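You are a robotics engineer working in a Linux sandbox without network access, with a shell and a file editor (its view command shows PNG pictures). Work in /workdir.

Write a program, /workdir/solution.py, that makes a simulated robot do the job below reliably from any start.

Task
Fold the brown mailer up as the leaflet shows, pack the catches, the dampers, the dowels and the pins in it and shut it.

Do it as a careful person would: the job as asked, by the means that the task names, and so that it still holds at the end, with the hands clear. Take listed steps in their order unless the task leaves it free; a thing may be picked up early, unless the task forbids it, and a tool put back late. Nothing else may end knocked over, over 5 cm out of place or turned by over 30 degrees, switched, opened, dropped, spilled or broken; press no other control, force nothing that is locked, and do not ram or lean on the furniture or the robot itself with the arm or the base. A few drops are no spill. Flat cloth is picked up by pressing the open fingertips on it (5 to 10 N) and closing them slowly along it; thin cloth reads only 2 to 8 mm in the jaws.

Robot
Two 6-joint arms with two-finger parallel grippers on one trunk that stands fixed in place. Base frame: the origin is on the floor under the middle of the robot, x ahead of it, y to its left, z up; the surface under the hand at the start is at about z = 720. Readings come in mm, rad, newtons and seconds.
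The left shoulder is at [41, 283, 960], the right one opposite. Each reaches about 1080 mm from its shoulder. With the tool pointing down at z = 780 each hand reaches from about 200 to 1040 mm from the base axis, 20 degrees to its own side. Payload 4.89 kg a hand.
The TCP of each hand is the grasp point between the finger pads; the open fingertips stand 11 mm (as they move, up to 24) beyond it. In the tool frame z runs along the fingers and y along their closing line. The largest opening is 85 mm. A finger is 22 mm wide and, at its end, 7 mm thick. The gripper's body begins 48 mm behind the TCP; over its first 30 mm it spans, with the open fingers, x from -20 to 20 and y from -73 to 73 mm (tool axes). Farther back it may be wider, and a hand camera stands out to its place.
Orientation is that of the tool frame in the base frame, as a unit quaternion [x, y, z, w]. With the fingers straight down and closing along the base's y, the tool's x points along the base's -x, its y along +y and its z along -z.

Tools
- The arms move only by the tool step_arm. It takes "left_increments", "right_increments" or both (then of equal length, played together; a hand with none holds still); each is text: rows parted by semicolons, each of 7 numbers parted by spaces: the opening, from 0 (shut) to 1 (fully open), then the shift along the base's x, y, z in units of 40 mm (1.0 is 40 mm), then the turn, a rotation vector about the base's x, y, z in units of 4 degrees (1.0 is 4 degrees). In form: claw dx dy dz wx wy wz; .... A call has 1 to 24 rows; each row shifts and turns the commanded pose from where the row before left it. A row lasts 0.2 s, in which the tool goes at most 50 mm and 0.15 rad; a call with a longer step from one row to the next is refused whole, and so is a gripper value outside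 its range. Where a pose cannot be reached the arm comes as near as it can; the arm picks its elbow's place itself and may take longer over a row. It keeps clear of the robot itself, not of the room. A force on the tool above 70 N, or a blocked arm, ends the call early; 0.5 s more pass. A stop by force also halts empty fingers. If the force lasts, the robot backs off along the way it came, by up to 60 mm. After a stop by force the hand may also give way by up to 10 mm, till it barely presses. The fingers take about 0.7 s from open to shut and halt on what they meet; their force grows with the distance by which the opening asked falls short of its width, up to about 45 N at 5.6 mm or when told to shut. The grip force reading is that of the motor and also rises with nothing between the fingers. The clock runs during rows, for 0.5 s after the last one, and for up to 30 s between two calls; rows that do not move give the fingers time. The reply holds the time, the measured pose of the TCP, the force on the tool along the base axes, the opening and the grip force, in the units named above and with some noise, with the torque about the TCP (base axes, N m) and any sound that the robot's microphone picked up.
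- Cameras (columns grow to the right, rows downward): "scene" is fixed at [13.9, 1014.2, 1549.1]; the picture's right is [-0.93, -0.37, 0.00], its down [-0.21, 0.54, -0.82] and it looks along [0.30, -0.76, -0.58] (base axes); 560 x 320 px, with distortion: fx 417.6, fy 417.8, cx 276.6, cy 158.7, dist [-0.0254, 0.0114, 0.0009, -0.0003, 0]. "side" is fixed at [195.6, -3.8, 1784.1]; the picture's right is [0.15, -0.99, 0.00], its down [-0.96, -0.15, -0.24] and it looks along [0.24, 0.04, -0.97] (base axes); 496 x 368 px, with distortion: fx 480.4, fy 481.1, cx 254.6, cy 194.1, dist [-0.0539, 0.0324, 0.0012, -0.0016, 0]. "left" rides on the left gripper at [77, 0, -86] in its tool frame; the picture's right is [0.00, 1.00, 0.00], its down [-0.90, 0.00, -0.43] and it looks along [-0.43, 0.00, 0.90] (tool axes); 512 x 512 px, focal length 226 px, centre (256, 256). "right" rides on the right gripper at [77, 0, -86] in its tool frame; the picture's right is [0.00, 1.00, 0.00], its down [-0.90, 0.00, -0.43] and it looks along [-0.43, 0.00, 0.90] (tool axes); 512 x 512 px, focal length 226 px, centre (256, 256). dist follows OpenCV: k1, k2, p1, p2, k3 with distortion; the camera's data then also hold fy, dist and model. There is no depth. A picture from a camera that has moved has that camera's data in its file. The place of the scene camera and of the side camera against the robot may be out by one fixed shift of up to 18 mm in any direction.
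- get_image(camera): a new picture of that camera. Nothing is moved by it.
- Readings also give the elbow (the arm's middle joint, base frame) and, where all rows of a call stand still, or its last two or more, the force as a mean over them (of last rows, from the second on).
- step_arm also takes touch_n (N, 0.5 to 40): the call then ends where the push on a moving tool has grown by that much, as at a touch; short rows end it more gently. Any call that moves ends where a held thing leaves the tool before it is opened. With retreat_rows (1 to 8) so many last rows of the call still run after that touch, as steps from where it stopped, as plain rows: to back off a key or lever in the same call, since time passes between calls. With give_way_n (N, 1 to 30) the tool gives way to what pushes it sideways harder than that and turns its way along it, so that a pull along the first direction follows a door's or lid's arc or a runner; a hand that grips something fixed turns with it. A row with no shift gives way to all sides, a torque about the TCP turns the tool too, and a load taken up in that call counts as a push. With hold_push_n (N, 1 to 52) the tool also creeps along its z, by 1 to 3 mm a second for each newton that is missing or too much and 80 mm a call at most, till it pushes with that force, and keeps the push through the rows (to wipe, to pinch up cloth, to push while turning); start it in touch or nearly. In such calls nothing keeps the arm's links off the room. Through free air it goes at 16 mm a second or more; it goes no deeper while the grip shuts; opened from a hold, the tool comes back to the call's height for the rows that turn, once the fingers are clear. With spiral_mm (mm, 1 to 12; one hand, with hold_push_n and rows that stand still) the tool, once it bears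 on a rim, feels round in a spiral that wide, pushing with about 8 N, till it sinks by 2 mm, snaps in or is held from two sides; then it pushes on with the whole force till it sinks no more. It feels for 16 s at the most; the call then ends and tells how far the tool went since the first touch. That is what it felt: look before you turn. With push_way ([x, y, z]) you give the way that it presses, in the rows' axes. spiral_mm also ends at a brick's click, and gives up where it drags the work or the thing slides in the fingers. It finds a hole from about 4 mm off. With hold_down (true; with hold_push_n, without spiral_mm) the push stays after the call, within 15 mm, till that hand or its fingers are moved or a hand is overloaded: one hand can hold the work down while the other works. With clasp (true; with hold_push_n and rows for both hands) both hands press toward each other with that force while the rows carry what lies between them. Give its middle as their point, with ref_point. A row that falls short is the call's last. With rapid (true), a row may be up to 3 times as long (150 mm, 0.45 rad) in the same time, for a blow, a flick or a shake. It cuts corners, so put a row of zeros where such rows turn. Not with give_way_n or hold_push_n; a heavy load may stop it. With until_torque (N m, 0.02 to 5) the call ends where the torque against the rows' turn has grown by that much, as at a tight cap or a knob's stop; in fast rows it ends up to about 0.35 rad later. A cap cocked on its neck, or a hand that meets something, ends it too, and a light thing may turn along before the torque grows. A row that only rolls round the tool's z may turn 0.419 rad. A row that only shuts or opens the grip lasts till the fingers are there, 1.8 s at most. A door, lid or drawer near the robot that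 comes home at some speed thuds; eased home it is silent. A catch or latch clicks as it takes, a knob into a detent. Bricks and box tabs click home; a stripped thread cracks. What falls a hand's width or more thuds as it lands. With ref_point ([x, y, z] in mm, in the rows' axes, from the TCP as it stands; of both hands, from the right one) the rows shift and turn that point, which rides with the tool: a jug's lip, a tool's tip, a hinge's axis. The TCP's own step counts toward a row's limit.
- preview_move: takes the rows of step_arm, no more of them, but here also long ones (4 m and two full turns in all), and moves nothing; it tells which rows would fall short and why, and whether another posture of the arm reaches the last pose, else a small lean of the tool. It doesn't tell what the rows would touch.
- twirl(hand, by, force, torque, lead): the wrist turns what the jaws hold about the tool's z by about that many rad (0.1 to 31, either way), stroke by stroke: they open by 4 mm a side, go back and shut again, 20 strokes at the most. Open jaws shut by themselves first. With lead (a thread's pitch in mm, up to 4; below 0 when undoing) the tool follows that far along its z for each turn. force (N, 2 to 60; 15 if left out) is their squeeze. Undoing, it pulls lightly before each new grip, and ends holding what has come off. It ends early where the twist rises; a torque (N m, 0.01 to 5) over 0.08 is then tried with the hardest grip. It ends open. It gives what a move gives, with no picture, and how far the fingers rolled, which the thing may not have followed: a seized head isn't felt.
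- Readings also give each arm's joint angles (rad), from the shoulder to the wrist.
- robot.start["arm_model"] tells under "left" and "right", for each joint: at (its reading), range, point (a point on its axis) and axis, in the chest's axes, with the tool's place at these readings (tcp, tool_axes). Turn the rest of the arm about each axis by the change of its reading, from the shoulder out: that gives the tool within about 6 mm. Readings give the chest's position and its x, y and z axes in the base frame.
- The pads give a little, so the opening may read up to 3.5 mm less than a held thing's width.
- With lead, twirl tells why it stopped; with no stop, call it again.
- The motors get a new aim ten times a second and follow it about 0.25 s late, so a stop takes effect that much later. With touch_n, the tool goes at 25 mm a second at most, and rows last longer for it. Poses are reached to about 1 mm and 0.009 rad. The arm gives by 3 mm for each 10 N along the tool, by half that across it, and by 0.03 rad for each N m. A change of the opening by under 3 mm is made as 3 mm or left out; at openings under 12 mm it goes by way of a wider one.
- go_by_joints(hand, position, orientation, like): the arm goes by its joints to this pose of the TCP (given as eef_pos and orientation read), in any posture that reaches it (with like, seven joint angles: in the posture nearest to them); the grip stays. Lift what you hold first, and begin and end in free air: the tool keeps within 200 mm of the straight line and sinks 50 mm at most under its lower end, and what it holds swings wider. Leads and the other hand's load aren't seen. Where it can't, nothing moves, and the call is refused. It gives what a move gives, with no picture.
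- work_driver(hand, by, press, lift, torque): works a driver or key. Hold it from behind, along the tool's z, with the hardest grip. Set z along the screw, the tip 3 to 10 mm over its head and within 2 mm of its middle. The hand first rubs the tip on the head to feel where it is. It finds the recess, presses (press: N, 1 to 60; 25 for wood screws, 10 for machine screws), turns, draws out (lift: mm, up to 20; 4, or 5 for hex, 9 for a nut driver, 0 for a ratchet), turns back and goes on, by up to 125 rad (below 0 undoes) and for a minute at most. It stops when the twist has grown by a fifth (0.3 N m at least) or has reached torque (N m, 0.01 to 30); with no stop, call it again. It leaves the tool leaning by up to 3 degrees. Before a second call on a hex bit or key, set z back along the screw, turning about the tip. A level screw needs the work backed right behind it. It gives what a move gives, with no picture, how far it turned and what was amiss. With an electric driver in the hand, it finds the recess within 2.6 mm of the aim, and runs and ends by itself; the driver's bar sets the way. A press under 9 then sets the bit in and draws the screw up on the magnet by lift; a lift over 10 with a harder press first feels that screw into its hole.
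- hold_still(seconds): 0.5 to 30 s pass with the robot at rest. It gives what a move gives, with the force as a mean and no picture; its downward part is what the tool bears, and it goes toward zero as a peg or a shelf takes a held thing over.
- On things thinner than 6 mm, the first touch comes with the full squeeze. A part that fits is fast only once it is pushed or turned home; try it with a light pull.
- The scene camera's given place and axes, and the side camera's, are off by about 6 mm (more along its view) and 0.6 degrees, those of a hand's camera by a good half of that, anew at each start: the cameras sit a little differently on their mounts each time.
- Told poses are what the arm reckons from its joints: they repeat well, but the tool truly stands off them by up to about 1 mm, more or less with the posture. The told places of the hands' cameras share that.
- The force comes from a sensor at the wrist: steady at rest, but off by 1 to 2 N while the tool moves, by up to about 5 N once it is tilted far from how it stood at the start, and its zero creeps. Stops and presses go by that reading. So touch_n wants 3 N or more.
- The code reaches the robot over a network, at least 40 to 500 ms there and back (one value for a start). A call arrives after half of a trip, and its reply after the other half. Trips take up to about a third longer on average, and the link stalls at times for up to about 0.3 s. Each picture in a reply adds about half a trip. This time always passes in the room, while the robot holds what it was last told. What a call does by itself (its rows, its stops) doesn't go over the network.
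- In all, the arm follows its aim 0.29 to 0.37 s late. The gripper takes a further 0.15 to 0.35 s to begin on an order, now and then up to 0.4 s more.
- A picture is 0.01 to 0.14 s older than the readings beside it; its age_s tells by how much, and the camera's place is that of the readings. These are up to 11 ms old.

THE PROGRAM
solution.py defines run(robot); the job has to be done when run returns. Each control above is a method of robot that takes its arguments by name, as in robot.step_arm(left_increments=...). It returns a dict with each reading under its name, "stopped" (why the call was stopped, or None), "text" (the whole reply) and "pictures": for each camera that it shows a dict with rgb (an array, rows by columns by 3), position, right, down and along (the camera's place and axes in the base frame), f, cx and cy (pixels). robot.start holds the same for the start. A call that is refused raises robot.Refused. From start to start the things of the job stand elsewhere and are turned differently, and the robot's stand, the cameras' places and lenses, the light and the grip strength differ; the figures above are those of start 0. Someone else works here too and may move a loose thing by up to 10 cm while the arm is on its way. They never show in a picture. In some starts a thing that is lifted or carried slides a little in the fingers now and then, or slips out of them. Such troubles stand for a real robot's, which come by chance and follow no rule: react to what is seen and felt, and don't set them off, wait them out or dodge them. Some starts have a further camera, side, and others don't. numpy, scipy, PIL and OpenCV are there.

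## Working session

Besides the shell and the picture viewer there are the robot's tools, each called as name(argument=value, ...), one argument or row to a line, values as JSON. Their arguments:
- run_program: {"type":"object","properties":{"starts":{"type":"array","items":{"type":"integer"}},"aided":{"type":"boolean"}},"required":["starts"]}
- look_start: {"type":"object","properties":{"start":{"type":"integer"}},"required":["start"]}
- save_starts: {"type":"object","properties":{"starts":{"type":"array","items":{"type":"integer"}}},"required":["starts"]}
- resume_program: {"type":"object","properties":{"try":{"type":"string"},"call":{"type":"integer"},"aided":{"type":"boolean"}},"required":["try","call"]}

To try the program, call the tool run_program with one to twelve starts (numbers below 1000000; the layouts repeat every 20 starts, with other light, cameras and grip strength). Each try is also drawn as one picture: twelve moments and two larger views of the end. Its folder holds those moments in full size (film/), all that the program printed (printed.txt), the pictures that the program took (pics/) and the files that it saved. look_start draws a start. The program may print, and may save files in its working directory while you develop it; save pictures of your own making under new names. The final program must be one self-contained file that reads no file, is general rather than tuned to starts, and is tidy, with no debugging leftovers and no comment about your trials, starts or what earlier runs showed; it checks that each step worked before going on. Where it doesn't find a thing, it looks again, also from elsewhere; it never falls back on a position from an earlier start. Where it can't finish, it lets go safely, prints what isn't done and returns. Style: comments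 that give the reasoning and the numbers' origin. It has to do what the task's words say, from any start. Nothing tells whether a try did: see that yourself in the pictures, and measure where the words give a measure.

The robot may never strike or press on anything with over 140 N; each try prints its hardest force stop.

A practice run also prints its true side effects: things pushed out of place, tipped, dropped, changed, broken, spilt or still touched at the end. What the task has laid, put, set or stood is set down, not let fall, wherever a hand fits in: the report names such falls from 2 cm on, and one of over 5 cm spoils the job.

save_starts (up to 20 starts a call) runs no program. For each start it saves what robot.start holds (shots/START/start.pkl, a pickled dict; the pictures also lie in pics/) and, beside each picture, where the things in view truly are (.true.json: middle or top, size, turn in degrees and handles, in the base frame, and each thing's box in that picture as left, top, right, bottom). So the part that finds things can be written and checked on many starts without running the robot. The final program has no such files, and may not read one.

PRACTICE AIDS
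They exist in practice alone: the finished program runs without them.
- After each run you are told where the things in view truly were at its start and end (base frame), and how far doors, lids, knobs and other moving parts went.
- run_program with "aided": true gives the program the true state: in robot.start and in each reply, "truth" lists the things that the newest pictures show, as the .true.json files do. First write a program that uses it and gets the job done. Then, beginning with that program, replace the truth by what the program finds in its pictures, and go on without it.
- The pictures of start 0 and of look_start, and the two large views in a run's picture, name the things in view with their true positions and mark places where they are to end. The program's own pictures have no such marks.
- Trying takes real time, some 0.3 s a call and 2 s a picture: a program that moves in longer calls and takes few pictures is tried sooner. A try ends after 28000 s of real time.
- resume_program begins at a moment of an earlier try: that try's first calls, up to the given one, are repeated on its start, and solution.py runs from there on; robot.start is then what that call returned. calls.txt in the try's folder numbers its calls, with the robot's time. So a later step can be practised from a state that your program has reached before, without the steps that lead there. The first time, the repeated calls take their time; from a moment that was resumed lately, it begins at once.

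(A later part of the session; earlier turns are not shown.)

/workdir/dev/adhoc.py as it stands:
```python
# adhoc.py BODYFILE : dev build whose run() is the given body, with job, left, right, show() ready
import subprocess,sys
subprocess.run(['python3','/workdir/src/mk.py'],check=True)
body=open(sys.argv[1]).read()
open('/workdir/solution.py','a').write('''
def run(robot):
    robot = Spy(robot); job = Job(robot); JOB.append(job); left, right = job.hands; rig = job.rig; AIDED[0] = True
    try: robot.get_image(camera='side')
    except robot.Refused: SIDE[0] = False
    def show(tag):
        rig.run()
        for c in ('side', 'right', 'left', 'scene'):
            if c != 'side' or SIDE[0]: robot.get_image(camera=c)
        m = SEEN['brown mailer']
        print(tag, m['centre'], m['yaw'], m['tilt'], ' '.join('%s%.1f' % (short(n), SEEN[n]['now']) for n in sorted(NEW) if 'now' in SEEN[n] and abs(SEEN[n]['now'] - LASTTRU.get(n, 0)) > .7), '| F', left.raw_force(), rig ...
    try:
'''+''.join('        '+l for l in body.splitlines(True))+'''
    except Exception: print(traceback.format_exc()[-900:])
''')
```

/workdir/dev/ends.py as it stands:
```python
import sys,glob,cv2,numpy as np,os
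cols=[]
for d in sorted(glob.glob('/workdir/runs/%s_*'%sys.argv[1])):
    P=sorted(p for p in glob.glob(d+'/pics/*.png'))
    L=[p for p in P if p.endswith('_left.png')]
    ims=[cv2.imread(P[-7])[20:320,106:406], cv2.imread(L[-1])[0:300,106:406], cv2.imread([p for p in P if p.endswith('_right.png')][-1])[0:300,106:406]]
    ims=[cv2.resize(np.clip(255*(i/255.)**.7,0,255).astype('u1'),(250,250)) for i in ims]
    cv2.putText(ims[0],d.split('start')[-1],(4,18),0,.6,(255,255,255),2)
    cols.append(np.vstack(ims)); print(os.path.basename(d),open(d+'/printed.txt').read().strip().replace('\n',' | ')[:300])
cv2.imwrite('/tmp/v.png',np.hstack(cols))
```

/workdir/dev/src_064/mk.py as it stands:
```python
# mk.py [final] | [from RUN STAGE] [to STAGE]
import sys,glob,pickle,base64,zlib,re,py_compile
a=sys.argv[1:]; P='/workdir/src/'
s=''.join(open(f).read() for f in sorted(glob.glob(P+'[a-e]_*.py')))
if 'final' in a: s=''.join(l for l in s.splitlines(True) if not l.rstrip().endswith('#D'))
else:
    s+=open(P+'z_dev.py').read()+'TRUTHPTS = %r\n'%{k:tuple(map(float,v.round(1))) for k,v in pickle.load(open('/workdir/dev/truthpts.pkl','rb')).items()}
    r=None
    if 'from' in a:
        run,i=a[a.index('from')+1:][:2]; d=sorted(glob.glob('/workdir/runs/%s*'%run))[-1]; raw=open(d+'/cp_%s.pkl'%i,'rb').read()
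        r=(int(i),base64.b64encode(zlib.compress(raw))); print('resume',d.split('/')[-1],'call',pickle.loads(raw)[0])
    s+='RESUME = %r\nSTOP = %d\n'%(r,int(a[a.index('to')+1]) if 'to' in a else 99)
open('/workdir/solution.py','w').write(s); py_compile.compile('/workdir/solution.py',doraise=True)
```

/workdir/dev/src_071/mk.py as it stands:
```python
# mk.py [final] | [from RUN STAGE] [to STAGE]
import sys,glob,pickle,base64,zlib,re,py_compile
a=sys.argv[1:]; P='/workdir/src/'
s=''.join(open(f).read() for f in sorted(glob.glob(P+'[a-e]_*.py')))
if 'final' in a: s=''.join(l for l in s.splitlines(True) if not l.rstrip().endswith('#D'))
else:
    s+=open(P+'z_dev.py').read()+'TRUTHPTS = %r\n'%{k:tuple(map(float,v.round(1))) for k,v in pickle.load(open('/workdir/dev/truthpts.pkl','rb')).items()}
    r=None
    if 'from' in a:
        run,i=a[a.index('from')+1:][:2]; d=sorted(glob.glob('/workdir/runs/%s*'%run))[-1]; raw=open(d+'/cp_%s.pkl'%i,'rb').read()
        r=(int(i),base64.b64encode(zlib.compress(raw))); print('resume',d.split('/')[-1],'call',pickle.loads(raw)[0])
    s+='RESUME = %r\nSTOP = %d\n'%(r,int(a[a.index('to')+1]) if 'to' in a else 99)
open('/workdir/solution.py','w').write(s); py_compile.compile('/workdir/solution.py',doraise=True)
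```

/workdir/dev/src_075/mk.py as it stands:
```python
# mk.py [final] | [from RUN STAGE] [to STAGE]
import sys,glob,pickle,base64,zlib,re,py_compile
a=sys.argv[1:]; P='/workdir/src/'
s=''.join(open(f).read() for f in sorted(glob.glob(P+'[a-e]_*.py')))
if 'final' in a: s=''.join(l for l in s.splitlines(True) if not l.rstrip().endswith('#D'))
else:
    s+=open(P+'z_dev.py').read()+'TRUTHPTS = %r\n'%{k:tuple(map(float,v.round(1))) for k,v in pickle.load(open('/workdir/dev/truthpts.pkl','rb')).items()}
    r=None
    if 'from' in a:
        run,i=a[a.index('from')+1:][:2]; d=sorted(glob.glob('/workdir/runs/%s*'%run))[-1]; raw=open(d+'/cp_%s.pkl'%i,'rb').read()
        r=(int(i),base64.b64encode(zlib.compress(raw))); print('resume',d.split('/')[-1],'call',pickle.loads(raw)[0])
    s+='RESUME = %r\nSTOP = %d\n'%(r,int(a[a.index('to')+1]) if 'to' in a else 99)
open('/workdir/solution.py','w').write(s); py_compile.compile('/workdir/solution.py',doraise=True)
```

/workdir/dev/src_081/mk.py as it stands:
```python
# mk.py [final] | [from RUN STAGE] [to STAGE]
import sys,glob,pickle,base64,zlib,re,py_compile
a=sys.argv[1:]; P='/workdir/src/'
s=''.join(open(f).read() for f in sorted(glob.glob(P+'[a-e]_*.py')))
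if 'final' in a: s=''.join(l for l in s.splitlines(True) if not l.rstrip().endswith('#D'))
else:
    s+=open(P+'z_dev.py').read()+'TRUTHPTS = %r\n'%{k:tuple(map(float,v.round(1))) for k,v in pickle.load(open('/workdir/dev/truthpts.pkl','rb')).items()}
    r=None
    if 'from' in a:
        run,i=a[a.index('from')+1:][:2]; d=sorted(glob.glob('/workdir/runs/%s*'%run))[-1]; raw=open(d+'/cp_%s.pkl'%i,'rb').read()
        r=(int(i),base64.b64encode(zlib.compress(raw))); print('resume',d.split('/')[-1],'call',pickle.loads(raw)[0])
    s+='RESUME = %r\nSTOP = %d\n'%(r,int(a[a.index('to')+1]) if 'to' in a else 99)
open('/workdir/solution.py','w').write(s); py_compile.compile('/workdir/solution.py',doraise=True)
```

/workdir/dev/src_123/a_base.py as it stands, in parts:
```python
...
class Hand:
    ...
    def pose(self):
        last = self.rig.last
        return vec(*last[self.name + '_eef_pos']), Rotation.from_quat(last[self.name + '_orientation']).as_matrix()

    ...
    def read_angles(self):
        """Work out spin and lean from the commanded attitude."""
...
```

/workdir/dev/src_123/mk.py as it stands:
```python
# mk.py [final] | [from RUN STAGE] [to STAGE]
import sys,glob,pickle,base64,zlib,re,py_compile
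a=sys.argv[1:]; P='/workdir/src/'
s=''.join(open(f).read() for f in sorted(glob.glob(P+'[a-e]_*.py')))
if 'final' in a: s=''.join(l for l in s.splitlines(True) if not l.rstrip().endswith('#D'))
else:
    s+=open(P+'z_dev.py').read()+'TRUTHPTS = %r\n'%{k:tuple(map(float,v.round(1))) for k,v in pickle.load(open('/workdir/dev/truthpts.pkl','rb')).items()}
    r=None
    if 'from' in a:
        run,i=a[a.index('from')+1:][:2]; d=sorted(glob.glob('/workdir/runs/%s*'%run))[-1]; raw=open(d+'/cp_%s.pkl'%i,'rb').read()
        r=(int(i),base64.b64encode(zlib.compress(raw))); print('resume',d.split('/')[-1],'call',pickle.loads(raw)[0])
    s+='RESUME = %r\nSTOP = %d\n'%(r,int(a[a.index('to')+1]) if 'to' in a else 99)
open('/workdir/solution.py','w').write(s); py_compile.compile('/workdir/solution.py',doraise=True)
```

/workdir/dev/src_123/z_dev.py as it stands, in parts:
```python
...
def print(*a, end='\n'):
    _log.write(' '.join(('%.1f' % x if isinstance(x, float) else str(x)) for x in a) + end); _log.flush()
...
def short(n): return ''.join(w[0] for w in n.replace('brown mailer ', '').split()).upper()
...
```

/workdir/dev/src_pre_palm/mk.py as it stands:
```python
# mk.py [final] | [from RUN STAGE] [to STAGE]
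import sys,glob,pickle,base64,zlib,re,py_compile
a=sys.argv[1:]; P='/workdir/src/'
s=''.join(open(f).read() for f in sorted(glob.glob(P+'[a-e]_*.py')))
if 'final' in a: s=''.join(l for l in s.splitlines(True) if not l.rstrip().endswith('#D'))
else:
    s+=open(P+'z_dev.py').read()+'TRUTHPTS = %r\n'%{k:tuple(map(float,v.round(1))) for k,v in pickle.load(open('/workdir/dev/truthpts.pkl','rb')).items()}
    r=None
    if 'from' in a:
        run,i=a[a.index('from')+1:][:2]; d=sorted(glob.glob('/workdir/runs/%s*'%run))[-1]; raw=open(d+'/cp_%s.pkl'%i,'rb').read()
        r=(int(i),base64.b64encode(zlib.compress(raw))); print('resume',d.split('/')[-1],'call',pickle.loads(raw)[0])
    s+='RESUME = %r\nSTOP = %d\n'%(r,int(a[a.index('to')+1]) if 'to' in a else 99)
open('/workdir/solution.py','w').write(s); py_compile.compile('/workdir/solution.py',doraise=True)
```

View /tmp/w.png

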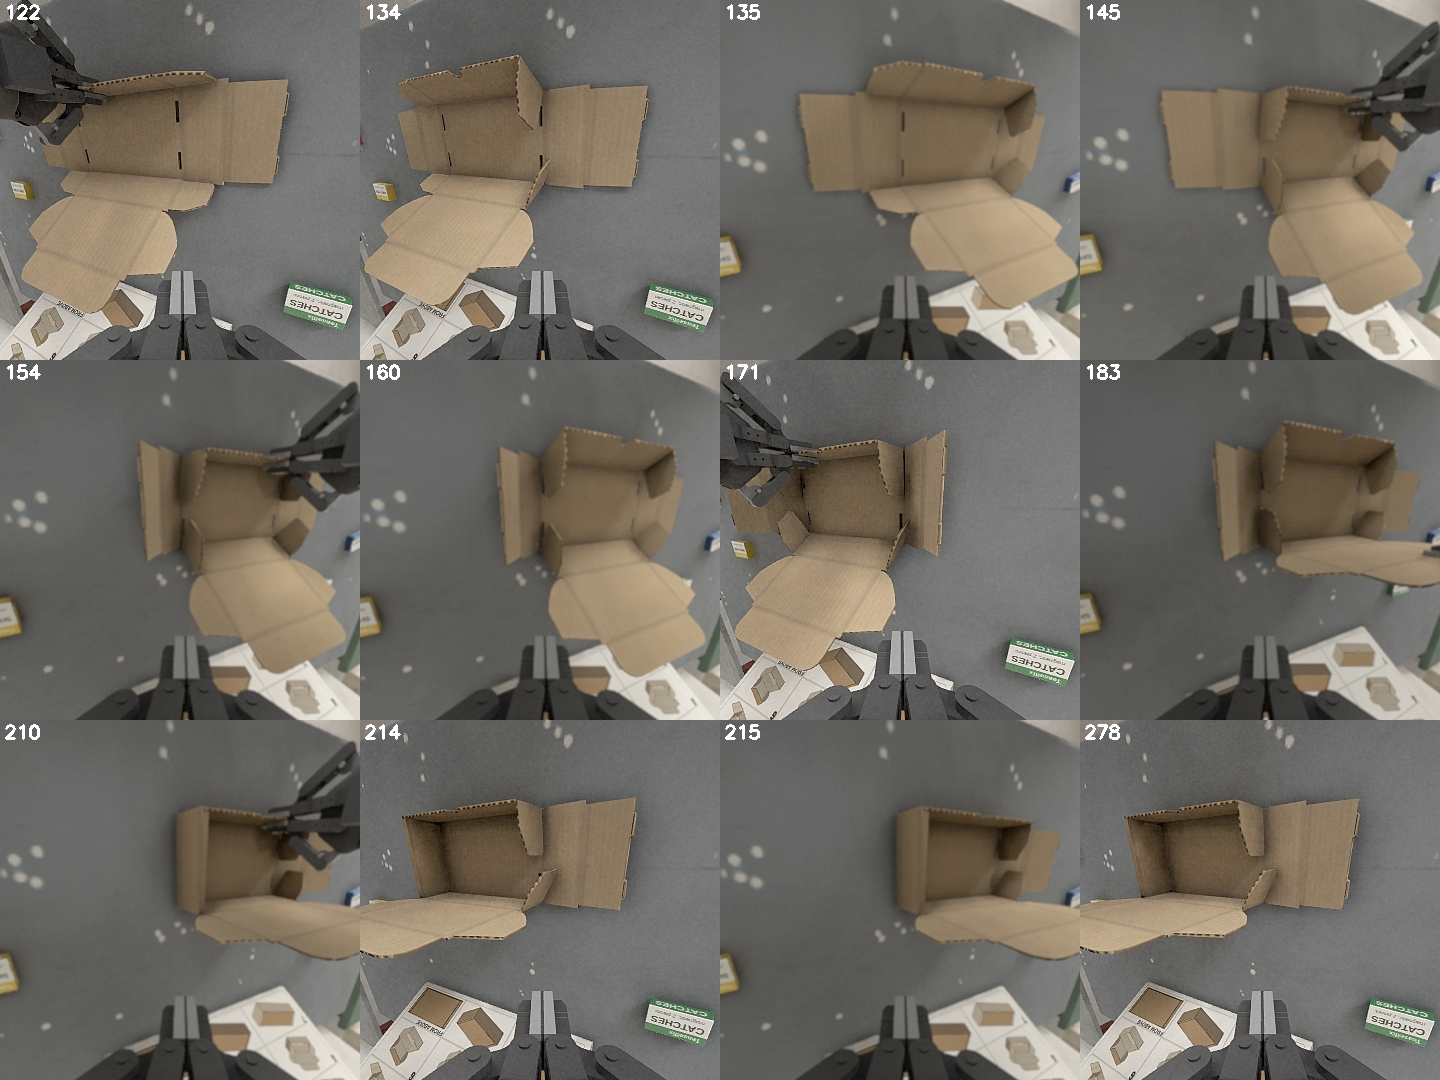

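```bash
cd /workdir; sed -n '92,104p' runs/124_start174/calls.txt; grep -h "look" runs/122_start*/log.txt | grep -E "Lbe|Rbe" | cut -c1-170; cat > /tmp/d.py <<'EOF'
show('now')
print(left.pose()[0], right.pose()[0], SEEN.get('mailer leaflet'))
EOF
python3 dev/adhoc.py /tmp/d.py
```

```text
92 236.4 s step_arm
93 238.6 s step_arm
94 238.8 s get_image
95 241.7 s step_arm
96 247.3 s step_arm
97 251.5 s step_arm
98 257.1 s step_arm
99 261.6 s step_arm
100 261.8 s get_image
101 264.5 s step_arm
102 268.5 s step_arm
103 270.7 s step_arm
104 270.9 s get_image
#56 look [483.1  -2.1 -90.2] ag 0.97 [-1.  -2.8 -0.3] Lfe90 Lbe90 | LBE85 LFE88
#69 look [486.2  -5.2 -89.3] ag 0.93 [ 2.5 -1.8  0. ] Rfe85 Rbe90 | RBE85 RFE86
#124 look [485.4  -4.1 -90.4] ag 0.96 [-0.9 -1.7 -0.3] Lfe90 Lbe90 | LBE86 LFE88
#137 look [489.3  -4.7 -90.3] ag 0.99 [ 0.1 -0.7  0.1] Rfe90 Rbe90 | RBE85 RFE86
#91 look [469.7  -1.  -90.1] ag 0.96 [-1.1 -0.  -0.4] Lfe90 Lbe90 | LBE87 LFE87
#104 look [473.   -2.4 -89.8] ag 0.98 [1.3 0.  0.1] Rfe90 Rbe90 | RBE87 RFE87
```

resume_program(
  try="124_start174",
  call=94,
  aided=true,
)

```text
start 174: the program ran to its end; ended at 240 s after 5 calls; force stops 0; side effects: wr box front is still touched; picture: runs/125_start174/film.png
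truly, at the start (base frame, mm): brown mailer middle [490.0, 51.0, 721.0], turned 32.0 degrees; catches middle [653.0, 255.0, 729.0], turned -97.0 degrees; brown mailer inside top [488.0, 55.0, 723.0], turned 32.0 degrees; dampers middle [553.0, 400.0, 729.0], turned 102.0 degrees; dowels middle [391.0, -332.0, 729.0], turned -75.0 degrees; pins middle [543.0, -248.0, 729.0], turned -6.0 degrees; brown mailer right lid wing middle [496.0, 245.0, 721.0], turned to 0.0 degrees (shut 90.0, open 0.0); mailer leaflet middle [844.0, -23.0, 853.0], turned -90.0 degrees; brown mailer right back ear middle [549.0, 182.0, 721.0], turned to 0.0 degrees (shut 90.0, open 0.0); brown mailer right inner wall middle [649.0, 150.0, 721.0], turned to 0.0 degrees (shut 90.0, open 0.0); brown mailer right wall top middle [624.0, 134.0, 721.0], turned to 0.0 degrees (shut 90.0, open 0.0); brown mailer right outer wall middle [597.0, 117.0, 721.0], turned to -0.0 degrees (shut 90.0, open 0.0); brown mailer front wall middle [533.0, -18.0, 721.0], turned to 0.0 degrees (shut 90.0, open 0.0); brown mailer left front ear middle [432.0, -79.0, 721.0], turned to -0.0 degrees (shut 90.0, open 0.0); brown mailer tuck flap middle [365.0, 253.0, 721.0], turned to -0.0 degrees (shut 90.0, open 0.0); brown mailer lid middle [405.0, 188.0, 721.0], turned to -0.0 degrees (shut 90.0, open 0.0)
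truly, at the end (base frame, mm): brown mailer middle [470.0, -1.0, 727.0], turned -90.0 degrees; catches middle [659.0, 287.0, 729.0], turned -90.0 degrees; brown mailer inside top [474.0, -1.0, 728.0], turned -90.0 degrees; dampers middle [553.0, 400.0, 729.0], turned 102.0 degrees; dowels middle [459.0, -413.0, 729.0], turned -90.0 degrees; pins middle [579.0, -333.0, 729.0], turned -90.0 degrees; brown mailer front wall middle [416.0, -1.0, 759.0], turned to 84.1 degrees (shut 90.0, open 0.0); brown mailer right front ear middle [416.0, -120.0, 758.0], turned to -0.2 degrees (shut 90.0, open 0.0); brown mailer right outer wall middle [470.0, -127.0, 727.0], turned to 0.4 degrees (shut 90.0, open 0.0); brown mailer back wall middle [540.0, -1.0, 744.0], turned to 58.7 degrees (shut 90.0, open 0.0); brown mailer left front ear middle [416.0, 117.0, 758.0], turned to 0.0 degrees (shut 90.0, open 0.0); brown mailer right wall top middle [470.0, -158.0, 727.0], turned to 0.1 degrees (shut 90.0, open 0.0); brown mailer right back ear middle [540.0, -119.0, 742.0], turned to 0.0 degrees (shut 90.0, open 0.0); brown mailer left outer wall middle [470.0, 125.0, 727.0], turned to 0.2 degrees (shut 90.0, open 0.0); brown mailer left lid wing middle [588.0, 106.0, 808.0], turned to 0.1 degrees (shut 90.0, open 0.0); brown mailer right inner wall middle [470.0, -188.0, 728.0], turned to -0.0 degrees (shut 90.0, open 0.0)
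truly, parts that move: brown mailer right lid wing turns from 90 (shut) to 0 (open) degrees: 0 at the start, 0 to 0.1 on the way, 0.1 at the end; brown mailer right back ear turns from 90 (shut) to 0 (open) degrees: 0 at the start, -0.2 to 0.1 on the way, 0 at the end; brown mailer right inner wall turns from 90 (shut) to 0 (open) degrees: 0 at the start, 0 to 0 on the way, -0 at the end; brown mailer right wall top turns from 90 (shut) to 0 (open) degrees: 0 at the start, 0 to 0.2 on the way, 0.1 at the end; brown mailer right outer wall turns from 90 (shut) to 0 (open) degrees: -0 at the start, -0.2 to 2.7 on the way, 0.4 at the end; brown mailer front wall turns from 90 (shut) to 0 (open) degrees: 0 at the start, -0.8 to 103.6 on the way, 84.1 at the end; brown mailer left front ear turns from 90 (shut) to 0 (open) degrees: -0 at the start, -0 to -0 on the way, 0 at the end; brown mailer tuck flap turns from 90 (shut) to 0 (open) degrees: -0 at the start, -0 to 0.1 on the way, 0.1 at the end
```

```bash
cd /workdir; cat $(ls -d runs/* | tail -1)/log.txt
```

```text
now [470.0, -1.0, 727.0] -90.0 6 BW58.7 FW84.1 | F [-1.3  1.3 -1.7] [0.7 0.2 0. ] 0.0 2.8
[547.9 211.  930.5] [415.7 -25.  764. ] None
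```

```bash
cd /workdir; sed -n '76,94p' runs/124_start174/calls.txt | tr '\n' ';'; echo; sed -n '/== 2/,/== 3/p' runs/122_start3/log.txt | cut -c1-150;  sed -n '/== 2/,/== 3/p' runs/122_start150/log.txt | cut -c1-150; cat > /tmp/d.py <<'EOF'
show('now')
print(right.pose()[0], right.read_angles().angles, right.squeeze, [(short(n), SEEN[n]['centre']) for n in SEEN if n.endswith(('front wall', 'back wall', 'lid'))])
EOF
python3 dev/adhoc.py /tmp/d.py
```

```text
76 175.9 s step_arm;77 177.3 s step_arm;78 178.6 s step_arm;79 180.0 s step_arm;80 181.4 s step_arm;81 187.0 s step_arm;82 192.6 s step_arm;83 195.0 s step_arm;84 200.5 s step_arm;85 206.1 s step_arm;86 207.3 s step_arm;87 212.9 s step_arm;88 218.3 s step_arm;89 223.5 s step_arm;90 226.8 s step_arm;91 232.5 s step_arm;92 236.4 s step_arm;93 238.6 s step_arm;94 238.8 s get_image;
== 2 raising the back and front walls at call 52
  l press [0.7 0.6 7. ] F [-0. -2. 19.] 0.0 g13
  r table [-0.6 -1.3  0.8] F [ 0. -0.  1.] 60.4 g0
  r edge [ 0.4 -4.2  0.7] F [-1. -8.  1.] 62.1 g4
  r lifted [ 0.3 -6.2  2. ] F [  2. -14.   5.] 63.6 g7
  r floor [ 0.5 -1.6 -0.6] F [-2. -2.  1.] 2.7 g18
  r floor [ 0.7 -1.   1.3] F [-0.  2.  4.] 2.7 g18
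  r front wall [0.3 0.3 0.6] F [-0.  0. -0.] 2.7 g18
  r front wall [-0.2  0.7  1.4] F [0. 0. 4.] 2.7 g18
#85 look [469.8  -1.1 -90.2] ag 0.94 [-0.9 -0.3 -0.5] Ba57 | BW57 FW90
== 3 folding the left ears at call 85
== 2 raising the back and front walls at call 85
  l press [0.7 1.1 7.6] F [ 1. -1. 20.] 0.0 g25
  r table [ 0.5 -0.2  1. ] F [ 1. -1.  4.] 60.3 g0
  r edge [-0.1 -3.   0.7] F [ 1. -9.  4.] 61.5 g5
  r lifted [ 0.  -5.4  0.8] F [  1. -15.   7.] 62.3 g7
  r floor [-0.5 -0.5 -1. ] F [-1. -3.  2.] 3.2 g30
  r floor [-0.9 -0.1  2. ] F [0. 0. 3.] 2.9 g30
  r front wall [-0.2  0.4  0.5] F [ 1. -0. -1.] 2.9 g30
  r front wall [-0.3  0.   1.2] F [1. 1. 3.] 2.9 g30
#118 look [485.3  -4.  -90.4] ag 0.93 [-1.1 -1.7 -0.5] Ba56 | BW56 FW90
== 3 folding the left ears at call 118
```

resume_program(
  try="124_start174",
  call=88,
  aided=true,
)

```text
start 174: the program ran to its end; ended at 220 s after 5 calls; force stops 0; side effects: wr box is still touched; wr box front is still touched; picture: runs/126_start174/film.png
truly, at the start (base frame, mm): brown mailer middle [490.0, 51.0, 721.0], turned 32.0 degrees; catches middle [653.0, 255.0, 729.0], turned -97.0 degrees; brown mailer inside top [488.0, 55.0, 723.0], turned 32.0 degrees; dampers middle [553.0, 400.0, 729.0], turned 102.0 degrees; dowels middle [391.0, -332.0, 729.0], turned -75.0 degrees; pins middle [543.0, -248.0, 729.0], turned -6.0 degrees; brown mailer right lid wing middle [496.0, 245.0, 721.0], turned to 0.0 degrees (shut 90.0, open 0.0); mailer leaflet middle [844.0, -23.0, 853.0], turned -90.0 degrees; brown mailer right back ear middle [549.0, 182.0, 721.0], turned to 0.0 degrees (shut 90.0, open 0.0); brown mailer right inner wall middle [649.0, 150.0, 721.0], turned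 to 0.0 degrees (shut 90.0, open 0.0); brown mailer right wall top middle [624.0, 134.0, 721.0], turned to 0.0 degrees (shut 90.0, open 0.0); brown mailer right outer wall middle [597.0, 117.0, 721.0], turned to -0.0 degrees (shut 90.0, open 0.0); brown mailer front wall middle [533.0, -18.0, 721.0], turned to 0.0 degrees (shut 90.0, open 0.0); brown mailer left front ear middle [432.0, -79.0, 721.0], turned to -0.0 degrees (shut 90.0, open 0.0); brown mailer tuck flap middle [365.0, 253.0, 721.0], turned to -0.0 degrees (shut 90.0, open 0.0); brown mailer lid middle [405.0, 188.0, 721.0], turned to -0.0 degrees (shut 90.0, open 0.0)
truly, at the end (base frame, mm): brown mailer middle [480.0, 0.0, 760.0], turned -89.0 degrees; catches middle [659.0, 287.0, 729.0], turned -90.0 degrees; brown mailer inside top [479.0, 0.0, 756.0], turned -89.0 degrees; dampers middle [553.0, 400.0, 729.0], turned 102.0 degrees; dowels middle [459.0, -413.0, 729.0], turned -90.0 degrees; pins middle [579.0, -333.0, 729.0], turned -90.0 degrees; brown mailer front wall middle [538.0, 2.0, 817.0], turned to -0.8 degrees (shut 90.0, open 0.0); brown mailer right front ear middle [541.0, -117.0, 816.0], turned to -0.0 degrees (shut 90.0, open 0.0); brown mailer lid middle [549.0, 2.0, 722.0], turned to 0.8 degrees (shut 90.0, open 0.0); brown mailer back wall middle [469.0, 0.0, 722.0], turned to 135.0 degrees (shut 90.0, open 0.0); brown mailer right lid wing middle [553.0, -105.0, 722.0], turned to 0.1 degrees (shut 90.0, open 0.0); brown mailer right outer wall middle [484.0, -126.0, 760.0], turned to -0.1 degrees (shut 90.0, open 0.0); brown mailer tuck flap middle [625.0, 4.0, 722.0], turned to 0.1 degrees (shut 90.0, open 0.0); brown mailer right back ear middle [471.0, -119.0, 722.0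], turned to -0.2 degrees (shut 90.0, open 0.0); brown mailer left front ear middle [535.0, 120.0, 816.0], turned to 0.0 degrees (shut 90.0, open 0.0); brown mailer right wall top middle [484.0, -157.0, 760.0], turned to 0.1 degrees (shut 90.0, open 0.0)
truly, parts that move: brown mailer right lid wing turns from 90 (shut) to 0 (open) degrees: 0 at the start, 0 to 0.1 on the way, 0.1 at the end; brown mailer right back ear turns from 90 (shut) to 0 (open) degrees: 0 at the start, -0.2 to 0.1 on the way, -0.2 at the end; brown mailer right inner wall turns from 90 (shut) to 0 (open) degrees: 0 at the start, 0 to 0 on the way, -0 at the end; brown mailer right wall top turns from 90 (shut) to 0 (open) degrees: 0 at the start, 0 to 0.2 on the way, 0.1 at the end; brown mailer right outer wall turns from 90 (shut) to 0 (open) degrees: -0 at the start, -0.1 to 2.7 on the way, -0.1 at the end; brown mailer front wall turns from 90 (shut) to 0 (open) degrees: 0 at the start, -0.8 to 9.1 on the way, -0.8 at the end; brown mailer left front ear turns from 90 (shut) to 0 (open) degrees: -0 at the start, -0 to -0 on the way, 0 at the end; brown mailer tuck flap turns from 90 (shut) to 0 (open) degrees: -0 at the start, -0 to 0.1 on the way, 0.1 at the end
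```

```bash
cd /workdir; cat $(ls -d runs/* | tail -1)/log.txt; ls $(ls -d runs/* | tail -1)/pics | grep png | tr '\n' ' '
```

```text
now [480.0, 0.0, 760.0] -89.0 136 BW135.0 FW-0.8 L0.8 | F [ 0.5 -0.  -0.1] [ 5.  -0.9  6. ] 0.0 2.8
[532.  -24.4 809.6] [271.6  45.1   1.4] 21.2 [('FW', [538.0, 2.0, 817.0]), ('L', [549.0, 2.0, 722.0]), ('BW', [469.0, 0.0, 722.0])]
117_side.png 118_side.png 119_right.png 120_left.png 121_scene.png 
```

```bash
cd /workdir && cp dev/final_123.py solution.py && wc -l solution.py && python3 src/mk.py final && diff solution.py dev/final_123.py && echo same
```

```text
1722 solution.py
same
```

```bash
cd /workdir && rm -f /tmp/v.png; python3 dev/ends.py 124; ls runs | tail -8
```

```text
124_start170 The mailer is folded, packed and shut.
124_start171 The mailer is folded, packed and shut.
124_start172 The mailer is folded, packed and shut.
124_start173 The mailer is folded, packed and shut.
124_start174 locking the sides: the inner wall has not come down | locking the sides: the inner wall has not come down | locking the sides: the inner wall has not come down | locking the sides: the inner wall has not come down | locking the sides: the inner wall has not come down | Not done: locking the sides, p
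124_start175 The mailer is folded, packed and shut.
124_start176 The mailer is folded, packed and shut.
124_start177 The mailer is folded, packed and shut.
124_start178 The mailer is folded, packed and shut.
124_start179 The mailer is folded, packed and shut.
124_start174
124_start175
124_start176
124_start177
124_start178
124_start179
125_start174
126_start174
```

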